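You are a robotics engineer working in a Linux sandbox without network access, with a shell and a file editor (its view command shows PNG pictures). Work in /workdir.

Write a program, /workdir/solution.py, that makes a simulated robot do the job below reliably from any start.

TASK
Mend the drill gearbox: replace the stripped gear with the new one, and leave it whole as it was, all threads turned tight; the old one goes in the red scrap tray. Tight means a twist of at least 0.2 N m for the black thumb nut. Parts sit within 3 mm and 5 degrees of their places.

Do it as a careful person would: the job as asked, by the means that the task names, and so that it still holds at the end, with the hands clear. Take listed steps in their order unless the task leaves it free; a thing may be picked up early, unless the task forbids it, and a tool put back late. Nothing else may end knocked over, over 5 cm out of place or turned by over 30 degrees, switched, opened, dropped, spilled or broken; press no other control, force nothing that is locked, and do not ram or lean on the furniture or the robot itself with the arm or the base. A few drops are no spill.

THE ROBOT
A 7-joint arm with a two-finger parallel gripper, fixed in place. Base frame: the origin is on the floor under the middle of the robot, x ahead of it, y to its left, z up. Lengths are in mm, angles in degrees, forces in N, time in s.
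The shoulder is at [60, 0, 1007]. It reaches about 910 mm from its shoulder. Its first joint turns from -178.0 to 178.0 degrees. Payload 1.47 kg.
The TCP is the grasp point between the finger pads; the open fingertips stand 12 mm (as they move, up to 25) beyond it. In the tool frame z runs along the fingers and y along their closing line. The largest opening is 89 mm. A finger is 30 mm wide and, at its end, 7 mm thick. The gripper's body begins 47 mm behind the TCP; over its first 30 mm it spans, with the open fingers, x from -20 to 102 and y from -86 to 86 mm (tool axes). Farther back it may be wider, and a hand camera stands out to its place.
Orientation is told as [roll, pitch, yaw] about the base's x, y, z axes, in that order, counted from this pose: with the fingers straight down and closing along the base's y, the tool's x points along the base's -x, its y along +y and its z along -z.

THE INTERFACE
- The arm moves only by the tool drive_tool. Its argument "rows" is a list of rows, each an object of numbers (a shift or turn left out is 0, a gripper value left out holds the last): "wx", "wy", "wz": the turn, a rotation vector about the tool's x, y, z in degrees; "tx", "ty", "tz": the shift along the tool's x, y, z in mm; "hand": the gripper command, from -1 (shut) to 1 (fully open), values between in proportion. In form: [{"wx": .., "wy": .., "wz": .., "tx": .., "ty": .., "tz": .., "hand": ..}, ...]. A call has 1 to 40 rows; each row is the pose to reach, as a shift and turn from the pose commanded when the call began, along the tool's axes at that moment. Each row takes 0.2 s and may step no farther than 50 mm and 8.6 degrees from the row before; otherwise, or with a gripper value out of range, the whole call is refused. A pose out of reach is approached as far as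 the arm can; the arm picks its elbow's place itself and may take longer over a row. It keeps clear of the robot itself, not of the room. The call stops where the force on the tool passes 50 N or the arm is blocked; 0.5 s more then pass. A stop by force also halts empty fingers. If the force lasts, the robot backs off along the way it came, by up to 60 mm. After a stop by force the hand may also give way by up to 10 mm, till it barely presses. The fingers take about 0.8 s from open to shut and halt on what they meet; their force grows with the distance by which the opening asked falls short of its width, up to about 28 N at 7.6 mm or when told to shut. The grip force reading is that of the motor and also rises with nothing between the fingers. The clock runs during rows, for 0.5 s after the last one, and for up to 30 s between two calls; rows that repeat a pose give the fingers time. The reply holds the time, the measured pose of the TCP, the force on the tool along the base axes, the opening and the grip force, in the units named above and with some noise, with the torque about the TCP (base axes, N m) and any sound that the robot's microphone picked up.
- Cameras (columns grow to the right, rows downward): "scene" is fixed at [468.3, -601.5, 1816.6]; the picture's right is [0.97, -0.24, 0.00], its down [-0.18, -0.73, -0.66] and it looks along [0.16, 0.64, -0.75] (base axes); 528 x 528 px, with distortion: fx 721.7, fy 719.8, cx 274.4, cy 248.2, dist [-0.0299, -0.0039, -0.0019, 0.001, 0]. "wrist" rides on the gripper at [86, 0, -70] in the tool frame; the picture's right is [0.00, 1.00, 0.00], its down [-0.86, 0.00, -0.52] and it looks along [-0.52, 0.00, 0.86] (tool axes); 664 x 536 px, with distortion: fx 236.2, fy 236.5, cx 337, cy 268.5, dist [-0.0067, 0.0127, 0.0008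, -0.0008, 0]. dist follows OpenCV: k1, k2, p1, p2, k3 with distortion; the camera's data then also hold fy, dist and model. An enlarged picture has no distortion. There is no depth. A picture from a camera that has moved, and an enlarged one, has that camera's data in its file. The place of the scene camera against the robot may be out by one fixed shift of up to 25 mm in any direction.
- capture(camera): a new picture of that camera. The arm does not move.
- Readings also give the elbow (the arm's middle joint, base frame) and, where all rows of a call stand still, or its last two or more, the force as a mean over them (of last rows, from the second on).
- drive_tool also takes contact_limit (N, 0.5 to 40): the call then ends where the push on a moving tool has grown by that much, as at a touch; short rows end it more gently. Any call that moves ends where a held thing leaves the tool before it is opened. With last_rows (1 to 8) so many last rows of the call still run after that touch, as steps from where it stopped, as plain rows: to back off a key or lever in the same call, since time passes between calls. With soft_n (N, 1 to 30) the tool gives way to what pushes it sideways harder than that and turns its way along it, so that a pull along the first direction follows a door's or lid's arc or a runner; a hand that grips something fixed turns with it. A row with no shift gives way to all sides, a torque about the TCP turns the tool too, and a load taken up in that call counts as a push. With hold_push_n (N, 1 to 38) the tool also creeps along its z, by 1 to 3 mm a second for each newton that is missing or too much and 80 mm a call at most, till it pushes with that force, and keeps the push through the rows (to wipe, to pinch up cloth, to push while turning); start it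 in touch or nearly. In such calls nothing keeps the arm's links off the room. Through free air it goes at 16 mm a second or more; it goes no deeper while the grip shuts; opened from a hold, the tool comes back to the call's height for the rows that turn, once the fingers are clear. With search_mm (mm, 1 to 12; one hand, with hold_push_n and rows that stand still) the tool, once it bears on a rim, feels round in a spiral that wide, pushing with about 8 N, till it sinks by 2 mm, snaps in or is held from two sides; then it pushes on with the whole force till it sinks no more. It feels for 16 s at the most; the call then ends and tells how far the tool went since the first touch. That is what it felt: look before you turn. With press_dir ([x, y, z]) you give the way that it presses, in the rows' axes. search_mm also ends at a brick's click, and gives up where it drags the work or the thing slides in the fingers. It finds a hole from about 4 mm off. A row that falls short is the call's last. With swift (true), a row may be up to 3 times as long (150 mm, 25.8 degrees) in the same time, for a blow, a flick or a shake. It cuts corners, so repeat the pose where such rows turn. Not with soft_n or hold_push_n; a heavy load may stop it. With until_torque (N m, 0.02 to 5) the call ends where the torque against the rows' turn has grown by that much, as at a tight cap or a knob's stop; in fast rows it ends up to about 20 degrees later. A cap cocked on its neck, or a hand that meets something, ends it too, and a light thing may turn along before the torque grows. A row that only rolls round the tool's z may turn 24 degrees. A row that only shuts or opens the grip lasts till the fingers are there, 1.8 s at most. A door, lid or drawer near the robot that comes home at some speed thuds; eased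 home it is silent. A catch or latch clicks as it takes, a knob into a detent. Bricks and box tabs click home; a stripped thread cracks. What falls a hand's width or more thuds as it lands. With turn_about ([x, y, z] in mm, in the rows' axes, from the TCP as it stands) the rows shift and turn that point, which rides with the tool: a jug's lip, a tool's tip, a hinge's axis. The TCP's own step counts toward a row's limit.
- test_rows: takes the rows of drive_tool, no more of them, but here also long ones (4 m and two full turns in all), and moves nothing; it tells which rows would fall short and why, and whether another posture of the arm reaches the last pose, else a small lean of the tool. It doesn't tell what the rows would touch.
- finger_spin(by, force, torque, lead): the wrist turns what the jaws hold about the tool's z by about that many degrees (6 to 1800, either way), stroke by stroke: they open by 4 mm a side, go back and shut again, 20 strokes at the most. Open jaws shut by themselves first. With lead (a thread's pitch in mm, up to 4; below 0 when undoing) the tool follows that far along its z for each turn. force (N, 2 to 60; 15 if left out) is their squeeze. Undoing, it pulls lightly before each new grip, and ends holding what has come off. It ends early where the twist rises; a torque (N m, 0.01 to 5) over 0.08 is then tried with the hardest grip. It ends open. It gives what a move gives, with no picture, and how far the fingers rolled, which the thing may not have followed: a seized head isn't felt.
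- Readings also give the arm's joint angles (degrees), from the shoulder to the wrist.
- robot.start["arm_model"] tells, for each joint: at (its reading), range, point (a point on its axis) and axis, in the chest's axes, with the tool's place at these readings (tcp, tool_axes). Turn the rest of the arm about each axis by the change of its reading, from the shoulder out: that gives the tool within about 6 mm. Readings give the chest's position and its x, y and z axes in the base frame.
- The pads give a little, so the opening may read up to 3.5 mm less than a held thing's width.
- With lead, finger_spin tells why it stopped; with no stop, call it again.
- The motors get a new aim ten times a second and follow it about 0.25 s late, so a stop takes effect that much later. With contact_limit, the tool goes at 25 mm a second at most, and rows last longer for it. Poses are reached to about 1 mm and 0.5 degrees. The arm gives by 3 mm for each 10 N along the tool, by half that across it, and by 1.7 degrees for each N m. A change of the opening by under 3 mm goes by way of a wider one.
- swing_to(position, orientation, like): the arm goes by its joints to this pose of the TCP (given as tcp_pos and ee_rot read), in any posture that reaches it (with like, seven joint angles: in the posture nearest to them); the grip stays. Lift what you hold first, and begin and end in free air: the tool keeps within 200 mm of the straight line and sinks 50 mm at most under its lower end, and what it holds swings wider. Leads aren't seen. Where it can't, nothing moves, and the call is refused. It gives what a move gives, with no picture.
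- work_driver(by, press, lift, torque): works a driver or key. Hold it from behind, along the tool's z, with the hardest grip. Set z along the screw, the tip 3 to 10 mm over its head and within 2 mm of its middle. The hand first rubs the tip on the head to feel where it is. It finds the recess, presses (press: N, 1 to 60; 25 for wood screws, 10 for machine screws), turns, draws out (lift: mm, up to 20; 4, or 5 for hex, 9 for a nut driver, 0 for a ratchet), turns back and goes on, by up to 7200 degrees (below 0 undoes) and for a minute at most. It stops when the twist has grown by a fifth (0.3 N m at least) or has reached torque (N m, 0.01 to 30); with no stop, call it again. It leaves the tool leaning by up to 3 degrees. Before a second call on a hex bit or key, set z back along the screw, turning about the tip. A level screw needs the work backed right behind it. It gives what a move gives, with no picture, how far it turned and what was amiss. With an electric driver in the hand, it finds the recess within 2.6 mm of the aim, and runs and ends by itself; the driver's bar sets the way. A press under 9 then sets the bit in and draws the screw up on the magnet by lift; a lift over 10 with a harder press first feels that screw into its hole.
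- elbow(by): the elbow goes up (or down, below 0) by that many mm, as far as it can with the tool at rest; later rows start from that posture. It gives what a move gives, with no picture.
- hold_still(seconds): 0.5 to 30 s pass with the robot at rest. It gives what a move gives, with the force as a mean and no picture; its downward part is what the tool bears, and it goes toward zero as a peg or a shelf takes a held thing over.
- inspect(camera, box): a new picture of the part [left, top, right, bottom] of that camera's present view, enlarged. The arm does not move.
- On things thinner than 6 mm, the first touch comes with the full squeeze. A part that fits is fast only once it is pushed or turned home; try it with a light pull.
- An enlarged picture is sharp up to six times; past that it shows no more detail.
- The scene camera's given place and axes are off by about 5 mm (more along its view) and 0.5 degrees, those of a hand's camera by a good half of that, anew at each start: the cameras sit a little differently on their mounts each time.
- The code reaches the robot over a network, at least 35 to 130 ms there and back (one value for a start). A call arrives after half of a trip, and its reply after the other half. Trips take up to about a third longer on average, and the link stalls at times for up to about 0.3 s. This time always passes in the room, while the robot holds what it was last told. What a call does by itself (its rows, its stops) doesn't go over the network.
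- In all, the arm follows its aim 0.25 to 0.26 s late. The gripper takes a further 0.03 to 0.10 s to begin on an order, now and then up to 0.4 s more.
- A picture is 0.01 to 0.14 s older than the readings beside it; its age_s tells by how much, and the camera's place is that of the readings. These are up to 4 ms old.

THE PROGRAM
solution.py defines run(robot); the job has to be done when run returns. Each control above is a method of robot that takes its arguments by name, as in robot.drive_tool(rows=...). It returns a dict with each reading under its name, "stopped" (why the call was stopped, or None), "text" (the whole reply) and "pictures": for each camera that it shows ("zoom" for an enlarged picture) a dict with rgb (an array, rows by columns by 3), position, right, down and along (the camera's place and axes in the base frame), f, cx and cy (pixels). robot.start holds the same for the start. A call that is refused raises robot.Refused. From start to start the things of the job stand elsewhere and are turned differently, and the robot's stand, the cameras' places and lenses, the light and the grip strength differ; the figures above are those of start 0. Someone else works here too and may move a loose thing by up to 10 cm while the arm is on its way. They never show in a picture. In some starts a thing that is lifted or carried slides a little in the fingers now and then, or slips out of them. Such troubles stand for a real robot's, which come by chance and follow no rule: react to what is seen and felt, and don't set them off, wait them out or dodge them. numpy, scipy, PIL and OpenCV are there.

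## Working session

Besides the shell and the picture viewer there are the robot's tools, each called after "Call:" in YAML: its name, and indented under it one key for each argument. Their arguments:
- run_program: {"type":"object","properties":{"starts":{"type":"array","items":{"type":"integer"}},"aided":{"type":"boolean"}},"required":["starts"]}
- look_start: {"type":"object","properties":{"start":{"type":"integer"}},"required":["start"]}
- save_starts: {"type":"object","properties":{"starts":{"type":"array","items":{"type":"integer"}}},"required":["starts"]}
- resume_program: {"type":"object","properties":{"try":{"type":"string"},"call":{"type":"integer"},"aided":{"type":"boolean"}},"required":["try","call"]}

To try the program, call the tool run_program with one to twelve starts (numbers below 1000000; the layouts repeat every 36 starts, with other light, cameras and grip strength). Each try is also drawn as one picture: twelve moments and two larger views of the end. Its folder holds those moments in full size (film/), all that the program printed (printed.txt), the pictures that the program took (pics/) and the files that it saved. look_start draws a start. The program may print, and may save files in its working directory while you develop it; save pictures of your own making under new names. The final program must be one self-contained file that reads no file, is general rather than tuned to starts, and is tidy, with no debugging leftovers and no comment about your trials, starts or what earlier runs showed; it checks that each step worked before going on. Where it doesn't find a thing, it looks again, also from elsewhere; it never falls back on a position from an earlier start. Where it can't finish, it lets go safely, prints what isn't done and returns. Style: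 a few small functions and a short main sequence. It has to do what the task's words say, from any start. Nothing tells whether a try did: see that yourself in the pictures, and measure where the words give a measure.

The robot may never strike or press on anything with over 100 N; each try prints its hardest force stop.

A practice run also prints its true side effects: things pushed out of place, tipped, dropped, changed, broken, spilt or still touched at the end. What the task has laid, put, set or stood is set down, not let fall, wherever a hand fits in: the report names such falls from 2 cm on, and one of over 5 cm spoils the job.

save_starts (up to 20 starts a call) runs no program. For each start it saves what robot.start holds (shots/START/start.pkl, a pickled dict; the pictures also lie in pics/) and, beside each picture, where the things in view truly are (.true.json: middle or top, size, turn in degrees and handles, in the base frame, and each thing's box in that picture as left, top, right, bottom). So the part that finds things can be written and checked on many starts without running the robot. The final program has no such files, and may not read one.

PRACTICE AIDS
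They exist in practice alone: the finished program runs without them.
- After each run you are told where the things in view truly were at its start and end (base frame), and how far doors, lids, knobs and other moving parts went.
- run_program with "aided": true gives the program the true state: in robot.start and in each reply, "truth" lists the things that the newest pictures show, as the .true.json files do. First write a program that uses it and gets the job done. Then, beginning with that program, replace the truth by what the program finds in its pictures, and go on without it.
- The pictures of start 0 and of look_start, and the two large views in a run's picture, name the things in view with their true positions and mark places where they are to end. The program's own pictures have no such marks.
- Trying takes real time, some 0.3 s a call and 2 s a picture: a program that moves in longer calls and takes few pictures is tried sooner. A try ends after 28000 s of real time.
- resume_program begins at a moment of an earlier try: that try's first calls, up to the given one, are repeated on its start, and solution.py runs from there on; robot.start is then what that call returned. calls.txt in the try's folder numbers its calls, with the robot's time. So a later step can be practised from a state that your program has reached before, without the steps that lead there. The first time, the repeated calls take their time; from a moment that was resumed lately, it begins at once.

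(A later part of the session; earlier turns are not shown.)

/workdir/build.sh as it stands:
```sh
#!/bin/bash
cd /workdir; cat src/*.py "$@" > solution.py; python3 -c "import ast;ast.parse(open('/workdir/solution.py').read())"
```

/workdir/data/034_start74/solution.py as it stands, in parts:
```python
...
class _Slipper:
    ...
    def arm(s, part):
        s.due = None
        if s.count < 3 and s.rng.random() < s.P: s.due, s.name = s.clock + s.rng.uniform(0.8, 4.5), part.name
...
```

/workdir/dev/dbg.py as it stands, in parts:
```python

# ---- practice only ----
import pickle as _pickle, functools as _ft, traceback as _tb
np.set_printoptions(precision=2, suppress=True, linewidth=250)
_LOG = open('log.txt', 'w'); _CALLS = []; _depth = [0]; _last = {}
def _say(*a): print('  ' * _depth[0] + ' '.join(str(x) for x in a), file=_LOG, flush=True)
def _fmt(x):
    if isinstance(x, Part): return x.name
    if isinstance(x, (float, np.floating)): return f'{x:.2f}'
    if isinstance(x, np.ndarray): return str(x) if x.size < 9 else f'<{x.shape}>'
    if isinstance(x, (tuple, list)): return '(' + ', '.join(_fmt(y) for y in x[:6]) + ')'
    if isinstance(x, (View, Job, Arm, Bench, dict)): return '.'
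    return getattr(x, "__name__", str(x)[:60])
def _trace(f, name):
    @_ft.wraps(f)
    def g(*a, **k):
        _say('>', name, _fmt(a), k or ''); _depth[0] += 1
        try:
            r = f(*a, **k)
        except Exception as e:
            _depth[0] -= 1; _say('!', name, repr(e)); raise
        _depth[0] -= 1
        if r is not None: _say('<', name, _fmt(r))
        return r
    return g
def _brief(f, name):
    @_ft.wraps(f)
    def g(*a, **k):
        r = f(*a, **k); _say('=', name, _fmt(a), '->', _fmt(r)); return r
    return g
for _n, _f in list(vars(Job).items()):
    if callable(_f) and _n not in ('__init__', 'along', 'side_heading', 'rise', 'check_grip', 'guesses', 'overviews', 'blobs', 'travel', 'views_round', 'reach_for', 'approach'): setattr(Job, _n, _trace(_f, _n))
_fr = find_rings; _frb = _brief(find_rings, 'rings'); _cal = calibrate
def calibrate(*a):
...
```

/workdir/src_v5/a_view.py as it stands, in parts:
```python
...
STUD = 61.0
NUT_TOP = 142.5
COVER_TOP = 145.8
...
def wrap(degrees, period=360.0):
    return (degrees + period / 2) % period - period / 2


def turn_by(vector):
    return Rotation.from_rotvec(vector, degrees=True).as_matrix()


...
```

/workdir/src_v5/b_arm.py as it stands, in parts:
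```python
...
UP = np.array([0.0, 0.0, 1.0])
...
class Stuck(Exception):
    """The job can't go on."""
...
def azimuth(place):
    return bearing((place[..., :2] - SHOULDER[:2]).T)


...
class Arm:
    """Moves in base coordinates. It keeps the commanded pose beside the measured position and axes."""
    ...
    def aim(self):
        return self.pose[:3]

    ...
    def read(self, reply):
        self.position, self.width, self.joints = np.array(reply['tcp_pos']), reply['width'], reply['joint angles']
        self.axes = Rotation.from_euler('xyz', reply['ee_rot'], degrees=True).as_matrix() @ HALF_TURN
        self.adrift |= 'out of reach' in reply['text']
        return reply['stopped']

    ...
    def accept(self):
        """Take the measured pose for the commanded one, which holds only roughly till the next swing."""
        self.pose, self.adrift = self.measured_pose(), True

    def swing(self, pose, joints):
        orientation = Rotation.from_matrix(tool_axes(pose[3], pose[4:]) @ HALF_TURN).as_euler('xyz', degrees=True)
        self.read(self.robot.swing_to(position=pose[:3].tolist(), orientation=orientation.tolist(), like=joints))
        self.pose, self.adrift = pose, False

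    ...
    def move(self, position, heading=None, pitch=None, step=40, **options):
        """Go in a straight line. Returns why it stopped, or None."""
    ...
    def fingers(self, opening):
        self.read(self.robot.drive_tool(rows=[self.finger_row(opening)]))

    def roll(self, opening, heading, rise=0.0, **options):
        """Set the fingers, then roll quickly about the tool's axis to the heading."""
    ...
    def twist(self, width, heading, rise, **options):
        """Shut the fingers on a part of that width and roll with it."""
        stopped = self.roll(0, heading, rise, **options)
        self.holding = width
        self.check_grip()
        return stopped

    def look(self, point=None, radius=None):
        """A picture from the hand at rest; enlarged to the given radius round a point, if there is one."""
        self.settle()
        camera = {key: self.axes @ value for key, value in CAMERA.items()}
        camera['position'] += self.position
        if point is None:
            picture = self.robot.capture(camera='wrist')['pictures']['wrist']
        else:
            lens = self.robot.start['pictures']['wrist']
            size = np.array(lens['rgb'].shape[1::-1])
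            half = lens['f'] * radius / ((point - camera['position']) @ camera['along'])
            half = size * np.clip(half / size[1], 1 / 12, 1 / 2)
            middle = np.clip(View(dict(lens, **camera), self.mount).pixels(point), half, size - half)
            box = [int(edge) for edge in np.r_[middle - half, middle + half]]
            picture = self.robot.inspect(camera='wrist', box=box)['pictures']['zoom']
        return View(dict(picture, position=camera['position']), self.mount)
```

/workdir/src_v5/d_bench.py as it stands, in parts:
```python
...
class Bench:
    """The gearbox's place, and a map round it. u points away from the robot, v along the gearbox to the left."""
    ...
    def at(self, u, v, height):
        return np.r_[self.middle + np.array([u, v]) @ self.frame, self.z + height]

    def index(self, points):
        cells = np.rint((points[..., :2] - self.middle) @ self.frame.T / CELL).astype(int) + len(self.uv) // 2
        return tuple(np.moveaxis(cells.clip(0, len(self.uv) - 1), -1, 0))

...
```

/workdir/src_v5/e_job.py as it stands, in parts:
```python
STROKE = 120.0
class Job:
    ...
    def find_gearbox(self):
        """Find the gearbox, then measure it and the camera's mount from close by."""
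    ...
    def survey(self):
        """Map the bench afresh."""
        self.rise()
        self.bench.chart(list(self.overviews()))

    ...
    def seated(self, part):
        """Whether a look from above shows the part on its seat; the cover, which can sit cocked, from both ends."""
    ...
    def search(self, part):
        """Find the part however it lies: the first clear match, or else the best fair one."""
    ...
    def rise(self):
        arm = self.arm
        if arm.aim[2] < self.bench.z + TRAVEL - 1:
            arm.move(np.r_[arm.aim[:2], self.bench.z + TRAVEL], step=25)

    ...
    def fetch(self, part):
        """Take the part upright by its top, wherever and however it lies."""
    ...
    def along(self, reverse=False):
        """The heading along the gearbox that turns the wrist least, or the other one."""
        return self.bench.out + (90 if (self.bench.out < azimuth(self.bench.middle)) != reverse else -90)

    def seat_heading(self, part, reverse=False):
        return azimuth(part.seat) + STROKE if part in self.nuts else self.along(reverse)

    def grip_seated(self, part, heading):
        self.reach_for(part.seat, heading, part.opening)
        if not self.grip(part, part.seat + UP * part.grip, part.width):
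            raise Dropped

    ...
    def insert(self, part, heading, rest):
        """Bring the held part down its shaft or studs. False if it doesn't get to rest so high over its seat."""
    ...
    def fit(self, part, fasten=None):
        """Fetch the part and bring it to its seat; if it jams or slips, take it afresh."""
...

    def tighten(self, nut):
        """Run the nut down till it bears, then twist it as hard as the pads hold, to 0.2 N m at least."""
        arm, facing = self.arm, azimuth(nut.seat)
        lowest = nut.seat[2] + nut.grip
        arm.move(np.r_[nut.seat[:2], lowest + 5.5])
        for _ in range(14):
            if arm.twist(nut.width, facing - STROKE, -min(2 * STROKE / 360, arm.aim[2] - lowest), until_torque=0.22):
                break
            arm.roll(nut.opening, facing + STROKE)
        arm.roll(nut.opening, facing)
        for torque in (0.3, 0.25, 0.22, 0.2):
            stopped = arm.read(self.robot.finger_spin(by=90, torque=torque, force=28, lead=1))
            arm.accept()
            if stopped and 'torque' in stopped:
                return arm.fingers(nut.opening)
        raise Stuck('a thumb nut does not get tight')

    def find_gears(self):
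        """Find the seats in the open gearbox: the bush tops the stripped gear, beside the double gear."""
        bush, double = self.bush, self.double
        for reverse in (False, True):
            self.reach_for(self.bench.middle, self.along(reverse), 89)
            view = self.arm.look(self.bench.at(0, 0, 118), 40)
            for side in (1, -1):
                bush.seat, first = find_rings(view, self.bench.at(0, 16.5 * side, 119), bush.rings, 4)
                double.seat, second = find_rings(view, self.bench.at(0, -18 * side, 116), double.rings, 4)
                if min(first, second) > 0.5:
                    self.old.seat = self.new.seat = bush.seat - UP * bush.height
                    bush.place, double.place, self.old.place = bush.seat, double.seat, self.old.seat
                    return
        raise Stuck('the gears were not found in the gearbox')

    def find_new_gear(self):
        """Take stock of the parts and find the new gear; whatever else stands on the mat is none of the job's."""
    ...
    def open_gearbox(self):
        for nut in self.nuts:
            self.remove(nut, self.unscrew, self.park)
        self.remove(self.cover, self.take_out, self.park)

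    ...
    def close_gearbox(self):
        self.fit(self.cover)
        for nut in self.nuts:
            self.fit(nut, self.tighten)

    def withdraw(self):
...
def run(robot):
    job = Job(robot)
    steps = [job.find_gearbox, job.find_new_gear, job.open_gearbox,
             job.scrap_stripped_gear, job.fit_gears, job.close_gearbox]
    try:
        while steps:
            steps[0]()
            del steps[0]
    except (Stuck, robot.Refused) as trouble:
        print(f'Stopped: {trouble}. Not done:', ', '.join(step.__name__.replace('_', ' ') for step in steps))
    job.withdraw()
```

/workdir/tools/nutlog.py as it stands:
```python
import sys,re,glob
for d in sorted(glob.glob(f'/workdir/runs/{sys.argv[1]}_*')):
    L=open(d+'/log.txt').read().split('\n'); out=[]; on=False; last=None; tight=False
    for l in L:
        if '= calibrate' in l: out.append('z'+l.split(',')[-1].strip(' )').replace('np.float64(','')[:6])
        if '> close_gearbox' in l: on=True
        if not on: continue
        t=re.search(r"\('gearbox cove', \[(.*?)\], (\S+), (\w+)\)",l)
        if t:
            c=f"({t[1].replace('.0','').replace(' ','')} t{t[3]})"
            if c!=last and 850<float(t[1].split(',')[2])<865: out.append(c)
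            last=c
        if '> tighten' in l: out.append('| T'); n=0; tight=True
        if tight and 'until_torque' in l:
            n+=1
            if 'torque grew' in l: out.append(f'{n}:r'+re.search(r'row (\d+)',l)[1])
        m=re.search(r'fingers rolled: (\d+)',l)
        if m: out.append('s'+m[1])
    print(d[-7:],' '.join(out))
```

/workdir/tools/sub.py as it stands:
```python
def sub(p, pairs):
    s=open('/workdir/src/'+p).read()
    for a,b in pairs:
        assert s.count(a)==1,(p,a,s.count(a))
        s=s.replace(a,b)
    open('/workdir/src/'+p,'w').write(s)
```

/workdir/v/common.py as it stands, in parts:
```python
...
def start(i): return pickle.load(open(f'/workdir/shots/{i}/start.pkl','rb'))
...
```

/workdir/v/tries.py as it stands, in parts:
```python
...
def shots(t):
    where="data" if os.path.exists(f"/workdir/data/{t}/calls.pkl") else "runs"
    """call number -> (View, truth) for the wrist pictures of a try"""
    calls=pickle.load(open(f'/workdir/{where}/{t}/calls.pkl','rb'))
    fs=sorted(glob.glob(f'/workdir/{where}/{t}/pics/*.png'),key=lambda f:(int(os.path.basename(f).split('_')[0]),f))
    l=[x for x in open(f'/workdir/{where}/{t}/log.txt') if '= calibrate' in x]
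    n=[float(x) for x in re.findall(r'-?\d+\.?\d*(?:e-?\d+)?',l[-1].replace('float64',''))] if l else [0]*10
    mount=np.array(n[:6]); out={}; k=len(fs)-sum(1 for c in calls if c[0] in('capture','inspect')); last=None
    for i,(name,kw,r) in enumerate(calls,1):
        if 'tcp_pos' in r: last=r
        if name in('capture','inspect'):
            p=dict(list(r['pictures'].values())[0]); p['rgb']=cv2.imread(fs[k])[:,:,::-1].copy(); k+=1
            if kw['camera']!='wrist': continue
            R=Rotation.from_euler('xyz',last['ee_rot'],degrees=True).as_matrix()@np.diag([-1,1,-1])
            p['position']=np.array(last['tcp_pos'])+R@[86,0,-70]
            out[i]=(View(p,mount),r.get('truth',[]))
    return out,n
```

```bash
cd /workdir && cat > dev/check.py <<'EOF'


# ---- practice only: twist against angle of a nut on the bare stud ----
def run(robot):
    job = Job(robot); job.find_gearbox(); job.find_new_gear(); job.open_gearbox(); bench, arm = job.bench, job.arm
    def truth(nut):
        return [(t['centre'][2], t['yaw']) for t in robot.capture(camera='wrist')['truth'] if t['name'].startswith('black') and np.linalg.norm(np.array(t['centre'][:2]) - nut.seat[:2]) < 9]
    nut = job.nuts[0]; job.fetch(nut); print(job.insert(nut, job.seat_heading(nut), 6)); arm.fingers(nut.opening)
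    facing, lowest = azimuth(nut.seat), nut.seat[2] + nut.grip
    arm.move(np.r_[nut.seat[:2], lowest + 5.5])
    for _ in range(9):
        arm.twist(nut.width, facing - STROKE, -min(2 * STROKE / 360, arm.aim[2] - lowest), until_torque=0.22)
        arm.roll(nut.opening, facing + STROKE)
    arm.fingers(0); line = []; print(truth(nut))
    for k in range(48):
        r = robot.drive_tool(rows=[dict(wz=4.0)]); arm.read(r)
        line.append((r['wrist_torque'][2], *truth(nut)[0]))
    print(' '.join(f'{d:.0f}:{b}:{c % 10:.0f}' for b, c, d in line))
    arm.accept(); arm.roll(nut.opening, facing)
    for torque in (0.3, 0.35, 0.4, 0.5):
        r = robot.finger_spin(by=90, torque=torque, force=28, lead=1); arm.read(r); arm.accept()
        print(' spin', torque, (r['stopped'] or '-')[:45], [l[-12:] for l in r['text'].split('\n') if l.startswith(('fingers rolled', 'strokes'))], truth(nut))
    arm.fingers(nut.opening); nut.held = None; job.rise()
EOF
./build.sh dev/check.py
```

```text
(no output)
```

Call:
run_program:
  starts: [0,1]
  aided: true

```text
start 0: the program ran to its end; ended at 457 s after 278 calls; force stops 0; side effects: none; picture: runs/056_start0/film.png
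truly, at the start (base frame, mm): new gear middle [606.0, 314.0, 754.0], turned -102.0 degrees; gearbox cover middle [715.0, 180.0, 858.0], turned -90.0 degrees; black thumb nut middle [715.0, 241.0, 875.0], turned -90.0 degrees; black thumb nut middle [715.0, 119.0, 875.0], turned -90.0 degrees; scrap top [615.0, 0.0, 744.0], turned -87.0 degrees; red scrap tray middle [615.0, 0.0, 752.0], turned -87.0 degrees
truly, at the end (base frame, mm): new gear middle [606.0, 314.0, 754.0], turned -102.0 degrees; double gear middle [715.0, 162.0, 837.0], turned -90.0 degrees; nylon bush middle [715.0, 196.0, 852.0], turned -90.0 degrees; gearbox cover middle [600.0, 152.0, 768.0], turned -30.0 degrees; black thumb nut middle [589.0, 234.0, 747.0], turned -91.0 degrees; black thumb nut middle [715.0, 119.0, 875.0], turned 145.0 degrees; stripped gear middle [715.0, 196.0, 832.0], turned -90.0 degrees; scrap top [615.0, 0.0, 744.0], turned -87.0 degrees; gearbox leaflet middle [943.0, 119.0, 873.0], turned -73.0 degrees; red scrap tray middle [615.0, 0.0, 752.0], turned -87.0 degrees; dry cell middle [730.0, -155.0, 765.0], turned -90.0 degrees; dry cell middle [640.0, -160.0, 765.0], turned -65.0 degrees; lamp handle middle [780.0, -240.0, 794.0], turned -78.0 degrees; lamp head middle [625.0, -250.0, 758.0], turned 90.0 degrees
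True
[(875.0, 148.0)]
145:0.28:5 145:0.33:5 145:0.28:5 145:0.22:5 145:0.21:5 145:0.09:5 145:0.07:5 145:0.27:5 145:0.39:5 145:0.34:5 145:0.22:5 145:0.21:5 145:0.13:5 145:0.04:5 145:0.17:5 145:0.3:5 145:0.27:5 145:0.3:5 145:0.13:5 145:0.13:5 145:0.07:5 145:0.12:5 145:0.29:5 145:0.38:5 145:0.31:5 145:0.21:5 145:0.2:5 145:0.13:5 145:0.11:5 145:0.16:5 145:0.34:5 145:0.34:5 145:0.27:5 145:0.25:5 145:0.18:5 145:0.12:5 145:0.11:5 145:0.23:5 145:0.4:5 145:0.26:5 145:0.26:5 145:0.22:5 145:0.18:5 145:0.07:5 145:0.22:5 145:0.32:5 145:0.28:5 145:0.23:5
 spin 0.3 the twist at the wrist rose to the torque ask [' rolled: 2.0', 'strokes: 2'] [(875.0, 145.0)]
 spin 0.35 - ['rolled: 90.0', 'strokes: 2'] [(875.0, 145.0)]
 spin 0.4 - ['rolled: 90.0', 'strokes: 2'] [(875.0, 145.0)]
 spin 0.5 - ['rolled: 90.0', 'strokes: 2'] [(875.0, 145.0)]

start 1: the program ran to its end; ended at 475 s after 280 calls; force stops 0; side effects: none; picture: runs/056_start1/film.png
truly, at the start (base frame, mm): new gear middle [854.0, 97.0, 754.0], turned -167.0 degrees; gearbox cover middle [715.0, 130.0, 858.0], turned -90.0 degrees; black thumb nut middle [715.0, 191.0, 875.0], turned -90.0 degrees; black thumb nut middle [715.0, 69.0, 875.0], turned -90.0 degrees; scrap top [615.0, -50.0, 744.0], turned -87.0 degrees; red scrap tray middle [615.0, -50.0, 752.0], turned -87.0 degrees; dry cell middle [640.0, -210.0, 765.0], turned -65.0 degrees
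truly, at the end (base frame, mm): new gear middle [854.0, 97.0, 754.0], turned -167.0 degrees; double gear middle [715.0, 112.0, 837.0], turned -90.0 degrees; nylon bush middle [715.0, 146.0, 852.0], turned -90.0 degrees; gearbox cover middle [614.0, 185.0, 768.0], turned -49.0 degrees; black thumb nut middle [637.0, 256.0, 747.0], turned -94.0 degrees; black thumb nut middle [715.0, 69.0, 875.0], turned 144.0 degrees; stripped gear middle [715.0, 146.0, 832.0], turned -90.0 degrees; scrap top [615.0, -50.0, 744.0], turned -87.0 degrees; red scrap tray middle [615.0, -50.0, 752.0], turned -87.0 degrees; gearbox leaflet middle [1011.0, 160.0, 873.0], turned -89.0 degrees; dry cell middle [730.0, -205.0, 765.0], turned -90.0 degrees; dry cell middle [640.0, -210.0, 765.0], turned -65.0 degrees; lamp handle middle [780.0, -290.0, 794.0], turned -78.0 degrees; lamp head middle [625.0, -300.0, 758.0], turned 90.0 degrees
True
[(875.0, 146.0)]
144:0.33:5 144:0.26:5 144:0.22:5 144:0.11:5 144:0.1:5 144:0.06:5 144:0.26:5 144:0.36:5 144:0.28:5 144:0.25:5 144:0.16:5 144:0.14:5 144:0.06:5 144:0.18:5 144:0.29:5 144:0.31:5 144:0.24:5 144:0.21:5 144:0.16:5 144:0.11:5 144:0.11:5 144:0.25:5 144:0.24:5 144:0.26:5 144:0.27:5 144:0.21:5 144:0.09:5 144:0.1:5 144:0.14:5 144:0.36:5 144:0.29:5 144:0.23:5 144:0.2:5 144:0.18:5 144:0.1:5 144:0.11:5 144:0.25:5 144:0.31:5 144:0.3:5 144:0.23:5 144:0.16:5 144:0.06:5 144:0.07:5 144:0.17:5 144:0.27:5 144:0.32:5 144:0.24:5 144:0.19:5
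 spin 0.3 - ['rolled: 90.0', 'strokes: 3'] [(875.0, 144.0)]
 spin 0.35 - ['rolled: 90.0', 'strokes: 2'] [(875.0, 144.0)]
 spin 0.4 - ['rolled: 90.0', 'strokes: 2'] [(875.0, 144.0)]
 spin 0.5 - ['rolled: 90.0', 'strokes: 2'] [(875.0, 144.0)]
```

```bash
cd /workdir && cat > dev/check.py <<'EOF'


# ---- practice only: twist against angle of a nut on the bare stud ----
def run(robot):
    arm = Arm(robot); seat = arm.position[:2].copy()
    def truth():
        return [(t['centre'][2], t['yaw']) for t in robot.capture(camera='wrist')['truth'] if t['name'].startswith('black') and np.linalg.norm(np.array(t['centre'][:2]) - seat) < 9]
    facing = azimuth(arm.position)
    arm.swing(arm.pose, arm.joints); arm.fingers(36); arm.move(np.r_[seat, 894], facing - 60); print(truth())
    for n in range(2):
        arm.fingers(0); arm.move(arm.aim, facing + 50); print('undone', truth()); arm.roll(36, facing + 80); arm.fingers(0); line = []
        for k in range(34):
            r = robot.drive_tool(rows=[dict(wz=4.0)]); arm.read(r)
            line.append((r['wrist_torque'][2], *truth()[0]))
        print(' '.join(f'{d:.0f}:{b}:{c % 10:.0f}' for b, c, d in line))
        arm.accept(); arm.roll(36, facing - 60)
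EOF
./build.sh dev/check.py; tail -2 runs/056_start0/calls.txt
```

```text
277 455.5 s drive_tool
278 456.7 s drive_tool
```

Call:
resume_program:
  try: "056_start0"
  call: 278
  aided: true

```text
start 0: the program ran to its end; ended at 542 s after 153 calls; force stops 0; side effects: none; picture: runs/057_start0/film.png
truly, at the start (base frame, mm): new gear middle [606.0, 314.0, 754.0], turned -102.0 degrees; gearbox cover middle [715.0, 180.0, 858.0], turned -90.0 degrees; black thumb nut middle [715.0, 241.0, 875.0], turned -90.0 degrees; black thumb nut middle [715.0, 119.0, 875.0], turned -90.0 degrees; scrap top [615.0, 0.0, 744.0], turned -87.0 degrees; red scrap tray middle [615.0, 0.0, 752.0], turned -87.0 degrees
truly, at the end (base frame, mm): new gear middle [606.0, 314.0, 754.0], turned -102.0 degrees; double gear middle [715.0, 162.0, 837.0], turned -90.0 degrees; gearbox cover middle [600.0, 152.0, 768.0], turned -30.0 degrees; black thumb nut middle [589.0, 234.0, 747.0], turned -91.0 degrees; black thumb nut middle [715.0, 119.0, 875.0], turned 145.0 degrees; stripped gear middle [715.0, 196.0, 832.0], turned -90.0 degrees; scrap top [615.0, 0.0, 744.0], turned -87.0 degrees; red scrap tray middle [615.0, 0.0, 752.0], turned -87.0 degrees; gearbox leaflet middle [943.0, 119.0, 873.0], turned -73.0 degrees; dry cell middle [730.0, -155.0, 765.0], turned -90.0 degrees; dry cell middle [640.0, -160.0, 765.0], turned -65.0 degrees; lamp handle middle [780.0, -240.0, 794.0], turned -78.0 degrees; lamp head middle [625.0, -250.0, 758.0], turned 90.0 degrees
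[(875.0, 145.0)]
undone [(876.0, -106.0)]
-110:0.05:6 -114:0.04:6 -118:0.01:6 -122:0.01:6 -126:0.06:6 -130:-0.01:6 -134:0.0:6 -137:0.02:6 -141:0.04:6 -145:0.01:6 -149:0.0:6 -154:-0.02:6 -157:-0.02:6 -161:0.01:6 -165:0.01:6 -169:-0.01:6 -172:0.0:6 -176:-0.02:6 180:0.01:6 176:0.04:6 172:0.05:6 168:0.08:6 164:0.1:6 160:0.15:6 157:0.22:5 154:0.21:5 151:0.3:5 147:0.29:5 145:0.32:5 145:0.3:5 145:0.22:5 145:0.22:5 145:0.12:5 145:0.09:5
undone [(876.0, -106.0)]
-110:0.04:6 -114:0.0:6 -118:0.0:6 -122:0.05:6 -126:0.05:6 -130:-0.01:6 -134:0.01:6 -138:0.01:6 -142:0.0:6 -146:-0.01:6 -150:0.04:6 -153:0.07:6 -157:0.06:6 -161:0.03:6 -165:0.0:6 -169:-0.02:6 -173:0.01:6 -177:0.01:6 179:0.02:6 175:-0.02:6 171:0.0:6 167:0.1:6 164:0.1:6 160:0.17:6 157:0.23:5 153:0.28:5 150:0.27:5 146:0.24:5 145:0.32:5 145:0.25:5 145:0.21:5 145:0.15:5 145:0.09:5 145:0.08:5
```

```bash
cd /workdir
cat > tools/mknuts.py <<'EOF'
# writes dev/state.py for a resume at the moment when the cover is seated; prints the call number
import sys,re
L=open(f'/workdir/runs/{sys.argv[1]}/log.txt').read().split('\n')
cal=[l for l in L if '= calibrate' in l][-1]
nums=[float(x) for x in re.findall(r'-?\d+\.?\d*(?:e-?\d+)?',cal.replace('float64',''))]
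i=[k for k,l in enumerate(L) if '> fit (., thumb nut' in l][0]
call=[int(m[1]) for l in L[:i] for m in [re.search(r'#(\d+) ',l)] if m][-1]
open('/workdir/dev/state.py','w').write(f'''

# ---- practice only ----
def resumed(robot):
    robot.start['pictures'] = {{c: robot.capture(camera=c)['pictures'][c] for c in ('scene', 'wrist')}}
    job = Job(robot); n = {nums}
    job.arm.mount = np.array(n[:6]); bench = job.bench = Bench(np.array(n[6:8]), n[8] + 90, n[9])
    bench.parts = [*job.nuts, job.cover]; job.cover.place = job.cover.seat = bench.at(0, 0, COVER_TOP)
    job.cover.axes = turn_by([0, 0, job.along()]); job.rise(); job.arm.swing(job.arm.pose, job.arm.joints); job.survey()
    T = [t for t in robot.capture(camera='scene')['truth'] + robot.capture(camera='wrist')['truth'] if t['name'].startswith('black')]
    places = sorted({{tuple(t['centre'][:2]) for t in T}}, key=lambda p: p @ bench.frame[1])
    for nut, v, p in zip(job.nuts, (-STUD, STUD), places):
        nut.seat, nut.place, nut.axes = bench.at(0, v, NUT_TOP), np.r_[p, bench.z + 15], np.eye(3)
    return job


def truth(job, nut):
    T = job.robot.capture(camera='wrist')['truth']
    n = [(t['centre'][2], t['yaw']) for t in T if t['name'].startswith('black') and np.linalg.norm(np.array(t['centre'][:2]) - nut.seat[:2]) < 9]
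    c = [(t['foot_top_z'][1], t['tilt']) for t in T if t['name'].startswith('gearbox cov')]
    return (*(n or [(0, 0)])[0], *(c or [(0, 0)])[0])


def trace(job, nut, count, step):
    line = []
    for k in range(count):
        r = job.robot.drive_tool(rows=[dict(wz=float(step), tz=step / 360)]); job.arm.read(r)
        job.arm.pose = job.arm.pose + np.r_[0, 0, -step / 360, -step, 0, 0]
        z, yaw, top, tilt = truth(job, nut)
        line.append(f"{{yaw:.0f}}:{{r['wrist_torque'][2] * 100:.0f}}:{{z % 10:.0f}}" + (f'^{{top - 886:.0f}}' if top != 886 else ''))
    print('  ', ' '.join(line))
''')
print(nums, call)
EOF
python3 tools/mknuts.py 049_start64; grep "= calibrate" runs/049_start64/log.txt
cat > dev/check.py <<'EOF'


def run(robot):
    job = resumed(robot); arm = job.arm
    for nut in job.nuts:
        job.fetch(nut); print('in', job.insert(nut, job.seat_heading(nut), 6), arm.position[2], truth(job, nut)); arm.fingers(nut.opening); print(truth(job, nut))
        facing, lowest = azimuth(nut.seat), nut.seat[2] + nut.grip
        arm.move(np.r_[nut.seat[:2], lowest + 5.5]); yaws = []
        for k in range(9):
            arm.twist(nut.width, facing - STROKE + 150 * (k == 8), -min(2 * STROKE / 360, arm.aim[2] - lowest), until_torque=0.22)
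            arm.roll(nut.opening, facing + STROKE); yaws.append(truth(job, nut)[:2])
        print(yaws); arm.fingers(0); trace(job, nut, 34, 7)
        arm.move(arm.aim, arm.heading + 110); print('back', truth(job, nut)); arm.fingers(nut.opening); nut.held = None; nut.place = nut.seat; job.rise()
EOF
./build.sh dev/state.py dev/check.py
```

```text
[-0.54, 2.62, -1.78, -0.41, 0.23, -0.57, 484.07, 314.79, 45.202886437335735, 739.9336480987455] 275
  = calibrate (array([-0.54,  2.62, -1.78, -0.41,  0.23, -0.57]), array([484.07, 314.79]), np.float64(45.202886437335735), np.float64(739.9336480987455))
```

Call:
resume_program:
  try: "049_start64"
  call: 275
  aided: true

```text
start 64: the program ran to its end; ended at 718 s after 260 calls; force stops 0; side effects: none; picture: runs/058_start64/film.png
truly, at the start (base frame, mm): new gear middle [451.0, 466.0, 754.0], turned 110.0 degrees; gearbox cover middle [484.0, 315.0, 858.0], turned -45.0 degrees; black thumb nut middle [441.0, 358.0, 875.0], turned -45.0 degrees; black thumb nut middle [528.0, 272.0, 875.0], turned -45.0 degrees; scrap top [664.0, 206.0, 744.0], turned -53.0 degrees; dry cell middle [672.0, 21.0, 765.0], turned -20.0 degrees
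truly, at the end (base frame, mm): gearbox cover middle [485.0, 315.0, 858.0], turned -45.0 degrees; black thumb nut middle [441.0, 358.0, 876.0], turned 18.0 degrees; black thumb nut middle [528.0, 272.0, 876.0], turned 6.0 degrees; stripped gear middle [660.0, 208.0, 758.0], turned 19.0 degrees; scrap top [664.0, 206.0, 744.0], turned -53.0 degrees; gearbox leaflet middle [686.0, 489.0, 873.0], turned -46.0 degrees; red scrap tray middle [664.0, 206.0, 752.0], turned -53.0 degrees; dry cell middle [732.0, 88.0, 765.0], turned -45.0 degrees; blue tray middle [134.0, 601.0, 760.0], turned -45.0 degrees; dry cell middle [672.0, 21.0, 765.0], turned -20.0 degrees
in True 902.3 (881.0, -41.0, 886.0, 0)
(881.0, -41.0, 886.0, 0)
[(881.0, 79.0), (880.0, -162.0), (879.0, -42.0), (879.0, 78.0), (878.0, -162.0), (877.0, -42.0), (877.0, 78.0), (876.0, -163.0), (876.0, 107.0)]
   100:-5:6 93:3:6 86:2:6 79:-4:6 72:1:6 65:-3:6 58:-2:6 51:-3:6 44:-1:6 37:1:6 30:5:6 23:-4:6 16:2:6 9:-2:6 2:-3:6 -5:2:6 -12:4:6 -19:-6:6 -26:-2:5 -33:4:5 -40:5:5 -47:8:5 -54:6:5^1 -61:12:5^1 -68:7:5^1 -74:18:5^1 -80:10:5^1 -87:23:5^1 -93:18:5^2 -99:27:5^2 -102:25:5^2 -102:16:5^2 -103:17:5^2 -103:29:5^3
back (876.0, 6.0, 886.0, 0)
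in True 900.8 (881.0, -30.0, 886.0, 0)
(881.0, -30.0, 886.0, 0)
[(881.0, 90.0), (880.0, -150.0), (879.0, -30.0), (879.0, 89.0), (878.0, -151.0), (877.0, -31.0), (877.0, 88.0), (876.0, -152.0), (876.0, 117.0)]
   110:0:6 103:3:6 96:0:6 89:3:6 82:-3:6 75:0:6 68:1:6 61:2:6 54:1:6 48:3:6 41:0:6 34:0:6 26:-1:6 19:0:6 12:4:6 6:11:6 -1:-6:6 -8:4:6 -15:2:6 -22:3:5 -29:4:5 -36:1:5 -43:15:5 -50:13:5 -57:25:5 -63:31:5 -68:32:5 -71:27:5 -71:25:5 -71:19:5 -71:12:5 -72:18:5 -72:26:5 -72:14:5
back (876.0, 18.0, 886.0, 0)
```

```bash
cd /workdir && cat > dev/check.py <<'EOF'


def run(robot):
    job = resumed(robot); arm = job.arm
    def start(nut):
        job.fetch(nut); job.insert(nut, job.seat_heading(nut), 6); arm.fingers(nut.opening); print('in', truth(job, nut))
        facing, lowest = azimuth(nut.seat), nut.seat[2] + nut.grip
        arm.move(np.r_[nut.seat[:2], lowest + 5.5])
        for k in range(9):
            arm.twist(nut.width, facing - STROKE + 50 * (k == 8), -min(2 * STROKE / 360, arm.aim[2] - lowest), until_torque=0.22)
            arm.roll(nut.opening, facing + STROKE)
        nut.held = None; nut.place = nut.seat; job.rise()
    def curve(tag, nut, back):
        job.grip_seated(nut, azimuth(nut.seat) + 60); print(tag, truth(job, nut)); trace(job, nut, 22, 6)
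        arm.fingers(nut.opening); print('   hands off', truth(job, nut)); arm.fingers(0)
        arm.roll(0, arm.heading + 115, 0.3)
        for k in range(back):
            arm.roll(nut.opening, azimuth(nut.seat) - STROKE); arm.twist(nut.width, azimuth(nut.seat) + STROKE, 2 * STROKE / 360)
        arm.fingers(nut.opening); nut.held = None; nut.place = nut.seat; job.rise(); print('   left at', truth(job, nut))
    a, b = job.nuts
    start(a); curve('nut0 alone', a, 0)
    start(b); curve('nut0, nut1 nearly down', a, 7)
    curve('nut1, nut0 far up', b, 0)
EOF
./build.sh dev/state.py dev/check.py
```

```text
(no output)
```

Call:
resume_program:
  try: "049_start64"
  call: 275
  aided: true

```text
start 64: the program ran to its end; ended at 784 s after 281 calls; force stops 0; side effects: none; picture: runs/059_start64/film.png
truly, at the start (base frame, mm): new gear middle [451.0, 466.0, 754.0], turned 110.0 degrees; gearbox cover middle [484.0, 315.0, 858.0], turned -45.0 degrees; black thumb nut middle [441.0, 358.0, 875.0], turned -45.0 degrees; black thumb nut middle [528.0, 272.0, 875.0], turned -45.0 degrees; scrap top [664.0, 206.0, 744.0], turned -53.0 degrees; dry cell middle [672.0, 21.0, 765.0], turned -20.0 degrees
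truly, at the end (base frame, mm): gearbox cover middle [484.0, 315.0, 858.0], turned -46.0 degrees; black thumb nut middle [441.0, 358.0, 876.0], turned 13.0 degrees; black thumb nut middle [528.0, 272.0, 880.0], turned -92.0 degrees; stripped gear middle [660.0, 208.0, 758.0], turned 19.0 degrees; scrap top [664.0, 206.0, 744.0], turned -53.0 degrees; gearbox leaflet middle [686.0, 489.0, 873.0], turned -46.0 degrees; red scrap tray middle [664.0, 206.0, 752.0], turned -53.0 degrees; dry cell middle [732.0, 88.0, 765.0], turned -45.0 degrees; blue tray middle [134.0, 601.0, 760.0], turned -45.0 degrees; dry cell middle [672.0, 21.0, 765.0], turned -20.0 degrees
in (881.0, -41.0, 886.0, 0)
nut0 alone (876.0, 5.0, 886.0, 0)
   -1:0:6 -7:3:6 -13:3:6 -18:-7:6 -24:2:6 -30:5:5 -36:4:5 -42:1:5 -48:9:5 -54:5:5^1 -60:5:5^1 -64:14:5^1 -67:-2:5^1 -71:10:5^1 -75:24:5^1 -79:40:5^1 -84:22:5^1 -88:18:5^2 -91:16:5^2 -95:15:5^2 -97:23:5^2 -98:3:5^2
   hands off (875.0, -98.0, 888.0, 1)
   left at (876.0, 15.0, 886.0, 0)
in (881.0, -28.0, 886.0, 0)
nut0, nut1 nearly down (876.0, 15.0, 886.0, 0)
   9:2:6 3:3:6 -3:0:6 -9:1:6 -15:0:6 -21:-2:6 -27:-2:5 -33:2:5 -39:8:5 -45:5:5 -51:9:5 -57:15:5 -63:15:5 -69:31:5 -73:17:5 -78:25:5 -81:29:5 -82:25:5 -82:15:5 -82:10:5 -82:19:5 -82:34:5
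   hands off (875.0, -82.0, 886.0, 0)
   left at (880.0, -92.0, 886.0, 0)
nut1, nut0 far up (876.0, 20.0, 886.0, 0)
   13:-2:6 7:-2:6 2:-2:6 -4:0:6 -11:0:6 -16:1:5 -23:7:5 -28:2:5 -35:5:5 -40:0:5^1 -47:-1:5^1 -52:6:5^1 -58:7:5^1 -64:15:5^2 -66:10:5^2 -71:17:5^2 -76:20:5^2 -80:20:5^2 -85:20:5^3 -91:21:5^3 -96:32:5^3 -101:33:5^3
   hands off (875.0, -101.0, 889.0, 2)
   left at (876.0, 13.0, 886.0, 0)
```

```bash
cd /workdir && python3 - <<'EOF'
exec(open('/workdir/tools/sub.py').read())
s=open('src/e_job.py').read()
old=s[s.index("    def tighten(self, nut):"):s.index("    def find_gears(self):")]
new='''    def run_down(self, nut, strokes):
        """Turn the nut down by so many strokes, or till it bears."""
        arm, facing = self.arm, azimuth(nut.seat)
        for _ in range(strokes):
            fall = min(2 * STROKE / 360, arm.aim[2] - nut.seat[2] - nut.grip)
            if arm.twist(nut.width, facing - STROKE, -fall, until_torque=0.22):
                break
            arm.roll(nut.opening, facing + STROKE)
        arm.roll(nut.opening, facing)

    def screw_on(self, nut):
        """Run the nut down its six turns and no farther, as one nut that is tightened alone tips the cover."""
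        self.arm.move(nut.seat + UP * (nut.grip + 5.5))
        self.run_down(nut, round(6 * 360 / (2 * STROKE)))

    def tighten(self, nut):
        """Twist the nut as hard as the pads hold, and to 0.2 N m at least."""
        arm = self.arm
        for torque in (0.3, 0.25, 0.22, 0.2):
            with suppress(Dropped):
                self.grip_seated(nut, self.seat_heading(nut))
                self.run_down(nut, 6)
                stopped = arm.read(self.robot.finger_spin(by=90, torque=torque, force=28, lead=1))
                arm.accept()
                arm.fingers(nut.opening)
                if self.seated(nut) and 'torque' in (stopped or ''):
                    return
        raise Stuck('a thumb nut does not get tight')

'''
sub('e_job.py',[(old,new),('''            self.fit(nut, self.tighten)
''','''            self.fit(nut, self.screw_on)

    def tighten_nuts(self):
        for nut in reversed(self.nuts):
            self.tighten(nut)
'''),("job.fit_gears, job.close_gearbox]","job.fit_gears, job.close_gearbox, job.tighten_nuts]")])
EOF
cat > dev/check.py <<'EOF'


def audit(job):
    arm = job.arm
    for nut in job.nuts:
        job.grip_seated(nut, azimuth(nut.seat)); print('audit from', truth(job, nut))
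        arm.roll(0, arm.heading + 70, 0.2); trace(job, nut, 14, 6)
        arm.fingers(nut.opening); nut.held = None; nut.place = nut.seat; job.rise()


def run(robot):
    job = resumed(robot)
    for nut in job.nuts: job.fit(nut, job.screw_on); print('on', truth(job, nut))
    for nut in reversed(job.nuts): job.tighten(nut); print('tight', truth(job, nut))
    audit(job)
EOF
./build.sh dev/state.py dev/check.py dev/dbg.py
```

```text
(no output)
```

Call:
resume_program:
  try: "049_start64"
  call: 275
  aided: true

```text
start 64: the program ran to its end; ended at 780 s after 215 calls; force stops 0; side effects: none; picture: runs/060_start64/film.png
truly, at the start (base frame, mm): new gear middle [451.0, 466.0, 754.0], turned 110.0 degrees; gearbox cover middle [484.0, 315.0, 858.0], turned -45.0 degrees; black thumb nut middle [441.0, 358.0, 875.0], turned -45.0 degrees; black thumb nut middle [528.0, 272.0, 875.0], turned -45.0 degrees; scrap top [664.0, 206.0, 744.0], turned -53.0 degrees; dry cell middle [672.0, 21.0, 765.0], turned -20.0 degrees
truly, at the end (base frame, mm): gearbox cover middle [484.0, 316.0, 858.0], turned -46.0 degrees; black thumb nut middle [441.0, 358.0, 875.0], turned -59.0 degrees; black thumb nut middle [528.0, 272.0, 875.0], turned -72.0 degrees; stripped gear middle [660.0, 208.0, 758.0], turned 19.0 degrees; scrap top [664.0, 206.0, 744.0], turned -53.0 degrees; gearbox leaflet middle [686.0, 489.0, 873.0], turned -46.0 degrees; red scrap tray middle [664.0, 206.0, 752.0], turned -53.0 degrees; dry cell middle [732.0, 88.0, 765.0], turned -45.0 degrees; blue tray middle [134.0, 601.0, 760.0], turned -45.0 degrees; dry cell middle [672.0, 21.0, 765.0], turned -20.0 degrees
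on (875.0, -44.0, 886.0, 0)
on (875.0, -31.0, 886.0, 0)
tight (875.0, -51.0, 886.0, 0)
tight (875.0, -71.0, 886.0, 0)
audit from (875.0, -71.0, 886.0, 0)
   -11:5:6 -17:4:6 -23:3:6 -28:2:5 -35:7:5 -41:8:5 -46:9:5 -52:21:5 -58:22:5 -62:24:5 -67:24:5 -71:27:5 -72:18:5 -72:13:5
audit from (875.0, -51.0, 886.0, 0)
   2:5:6 -4:6:6 -10:7:6 -16:-1:6 -22:12:5 -28:5:5 -34:14:5 -40:17:5 -46:19:5 -50:23:5 -55:30:5 -58:38:5 -59:27:5 -59:20:5
```

```bash
cd /workdir && cat > dev/check.py <<'EOF'


def run(robot):
    job = resumed(robot); arm = job.arm
    for nut in job.nuts: job.fit(nut, job.screw_on)
    job.tighten(job.nuts[0]); nut = job.nuts[1]; f = azimuth(nut.seat)
    job.grip_seated(nut, f)
    def spin(torque):
        s = arm.read(robot.finger_spin(by=90, torque=torque, force=28, lead=1)); arm.accept()
        return f'spin{torque}' + ('!' if s else '~') + f'{truth(job, nut)[1]:.0f}'
    def slow(turn, step):
        arm.fingers(0); s = arm.read(robot.drive_tool(rows=[dict(wz=float(a)) for a in np.arange(step, turn + 1, step)], until_torque=0.4)); arm.accept()
        return f'slow{step}' + ('!' if s else '~') + f'{truth(job, nut)[1]:.0f}'
    for k in range(8):
        arm.roll(nut.opening, f + 4 * k); arm.roll(0, arm.heading + 80); arm.roll(nut.opening, f + STROKE - 7 * k); job.run_down(nut, 3)
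        out = [f'down{truth(job, nut)[1]:.0f}']
        out += [spin(0.4), spin(0.3)] if k % 2 else [slow(60, 7.5), spin(0.3)]
        arm.roll(nut.opening, f + 30); out.append(slow(60, 2)); print(*out)
        arm.fingers(nut.opening); arm.move(nut.seat + UP * nut.grip)
    arm.fingers(nut.opening); job.rise()
EOF
./build.sh dev/state.py dev/check.py
```

```text
(no output)
```

Call:
resume_program:
  try: "049_start64"
  call: 275
  aided: true

```text
start 64: the program ran to its end; ended at 1029 s after 260 calls; force stops 0; side effects: none; picture: runs/061_start64/film.png
truly, at the start (base frame, mm): new gear middle [451.0, 466.0, 754.0], turned 110.0 degrees; gearbox cover middle [484.0, 315.0, 858.0], turned -45.0 degrees; black thumb nut middle [441.0, 358.0, 875.0], turned -45.0 degrees; black thumb nut middle [528.0, 272.0, 875.0], turned -45.0 degrees; scrap top [664.0, 206.0, 744.0], turned -53.0 degrees; dry cell middle [672.0, 21.0, 765.0], turned -20.0 degrees
truly, at the end (base frame, mm): gearbox cover middle [485.0, 316.0, 858.0], turned -45.0 degrees; black thumb nut middle [441.0, 358.0, 875.0], turned -62.0 degrees; black thumb nut middle [528.0, 272.0, 875.0], turned -73.0 degrees; stripped gear middle [660.0, 208.0, 758.0], turned 19.0 degrees; scrap top [664.0, 206.0, 744.0], turned -53.0 degrees; gearbox leaflet middle [686.0, 489.0, 873.0], turned -46.0 degrees; red scrap tray middle [664.0, 206.0, 752.0], turned -53.0 degrees; dry cell middle [732.0, 88.0, 765.0], turned -45.0 degrees; blue tray middle [134.0, 601.0, 760.0], turned -45.0 degrees; dry cell middle [672.0, 21.0, 765.0], turned -20.0 degrees
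down-42 slow7.5!-58 spin0.3!-60 slow2!-61
down-42 spin0.4~-60 spin0.3~-61 slow2~-63
down-62 slow7.5~-62 spin0.3!-62 slow2~-65
down-64 spin0.4~-65 spin0.3!-65 slow2!-65
down-64 slow7.5~-64 spin0.3!-65 slow2~-67
down-66 spin0.4!-67 spin0.3~-68 slow2!-68
down-62 slow7.5~-63 spin0.3!-63 slow2!-63
down-50 spin0.4!-57 spin0.3!-60 slow2~-62
```

```bash
cd /workdir && python3 - <<'EOF'
exec(open('/workdir/tools/sub.py').read())
s=open('src/e_job.py').read()
old=s[s.index("    def tighten(self, nut):"):s.index("    def find_gears(self):")]
new='''    def tighten(self, nut):
        """Twist the nut as hard as the pads hold, and to 0.2 N m at least."""
        for _ in range(3):
            with suppress(Dropped):
                self.grip_seated(nut, self.seat_heading(nut))
                self.run_down(nut, 6)
                tight = any(self.arm.spin(torque) for torque in (0.4, 0.3, 0.25, 0.22, 0.2))
                self.arm.fingers(nut.opening)
                if self.seated(nut) and tight:
                    return
        raise Stuck('a thumb nut does not get tight')

'''
sub('e_job.py',[(old,new)])
sub('b_arm.py',[('''    def look(self, point=None''','''    def spin(self, torque):
        """Turn the nut between the fingers on. True if the twist rises to the torque, False if the pads slip first."""
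        stopped = self.read(self.robot.finger_spin(by=90, torque=torque, force=28, lead=1))
        self.accept()
        return 'torque' in (stopped or '')

    def look(self, point=None''')])
EOF
cat > dev/audit.py <<'EOF'


# ---- practice only: the whole job, then each nut is backed off and its curve traced ----
def _truth(job, nut):
    T = job.robot.capture(camera='wrist')['truth']
    return [t['yaw'] for t in T if t['name'].startswith('black') and np.linalg.norm(np.array(t['centre'][:2]) - nut.seat[:2]) < 9][0]


def _audit(job):
    arm = job.arm
    for nut in job.nuts:
        job.grip_seated(nut, azimuth(nut.seat)); end = _truth(job, nut); arm.roll(0, arm.heading + 75, 0.2); P = []
        for k in range(14):
            r = job.robot.drive_tool(rows=[dict(wz=6.0)]); arm.read(r); arm.pose = arm.pose + np.r_[0, 0, 0, -6, 0, 0]
            P.append((wrap(end - _truth(job, nut)), r['wrist_torque'][2]))
        print('nut', ' '.join(f'{a:.0f}:{t * 100:.0f}' for k, (a, t) in enumerate(P) if k < 2 or a > P[k - 1][0] + 1))
        arm.fingers(nut.opening); nut.held = None; nut.place = nut.seat; job.rise()


_tn = Job.tighten_nuts
def tighten_nuts(job):
    _tn(job); _audit(job)
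Job.tighten_nuts = tighten_nuts
EOF
./build.sh dev/audit.py dev/dbg.py; cp -r src src_v6
```

```text
(no output)
```

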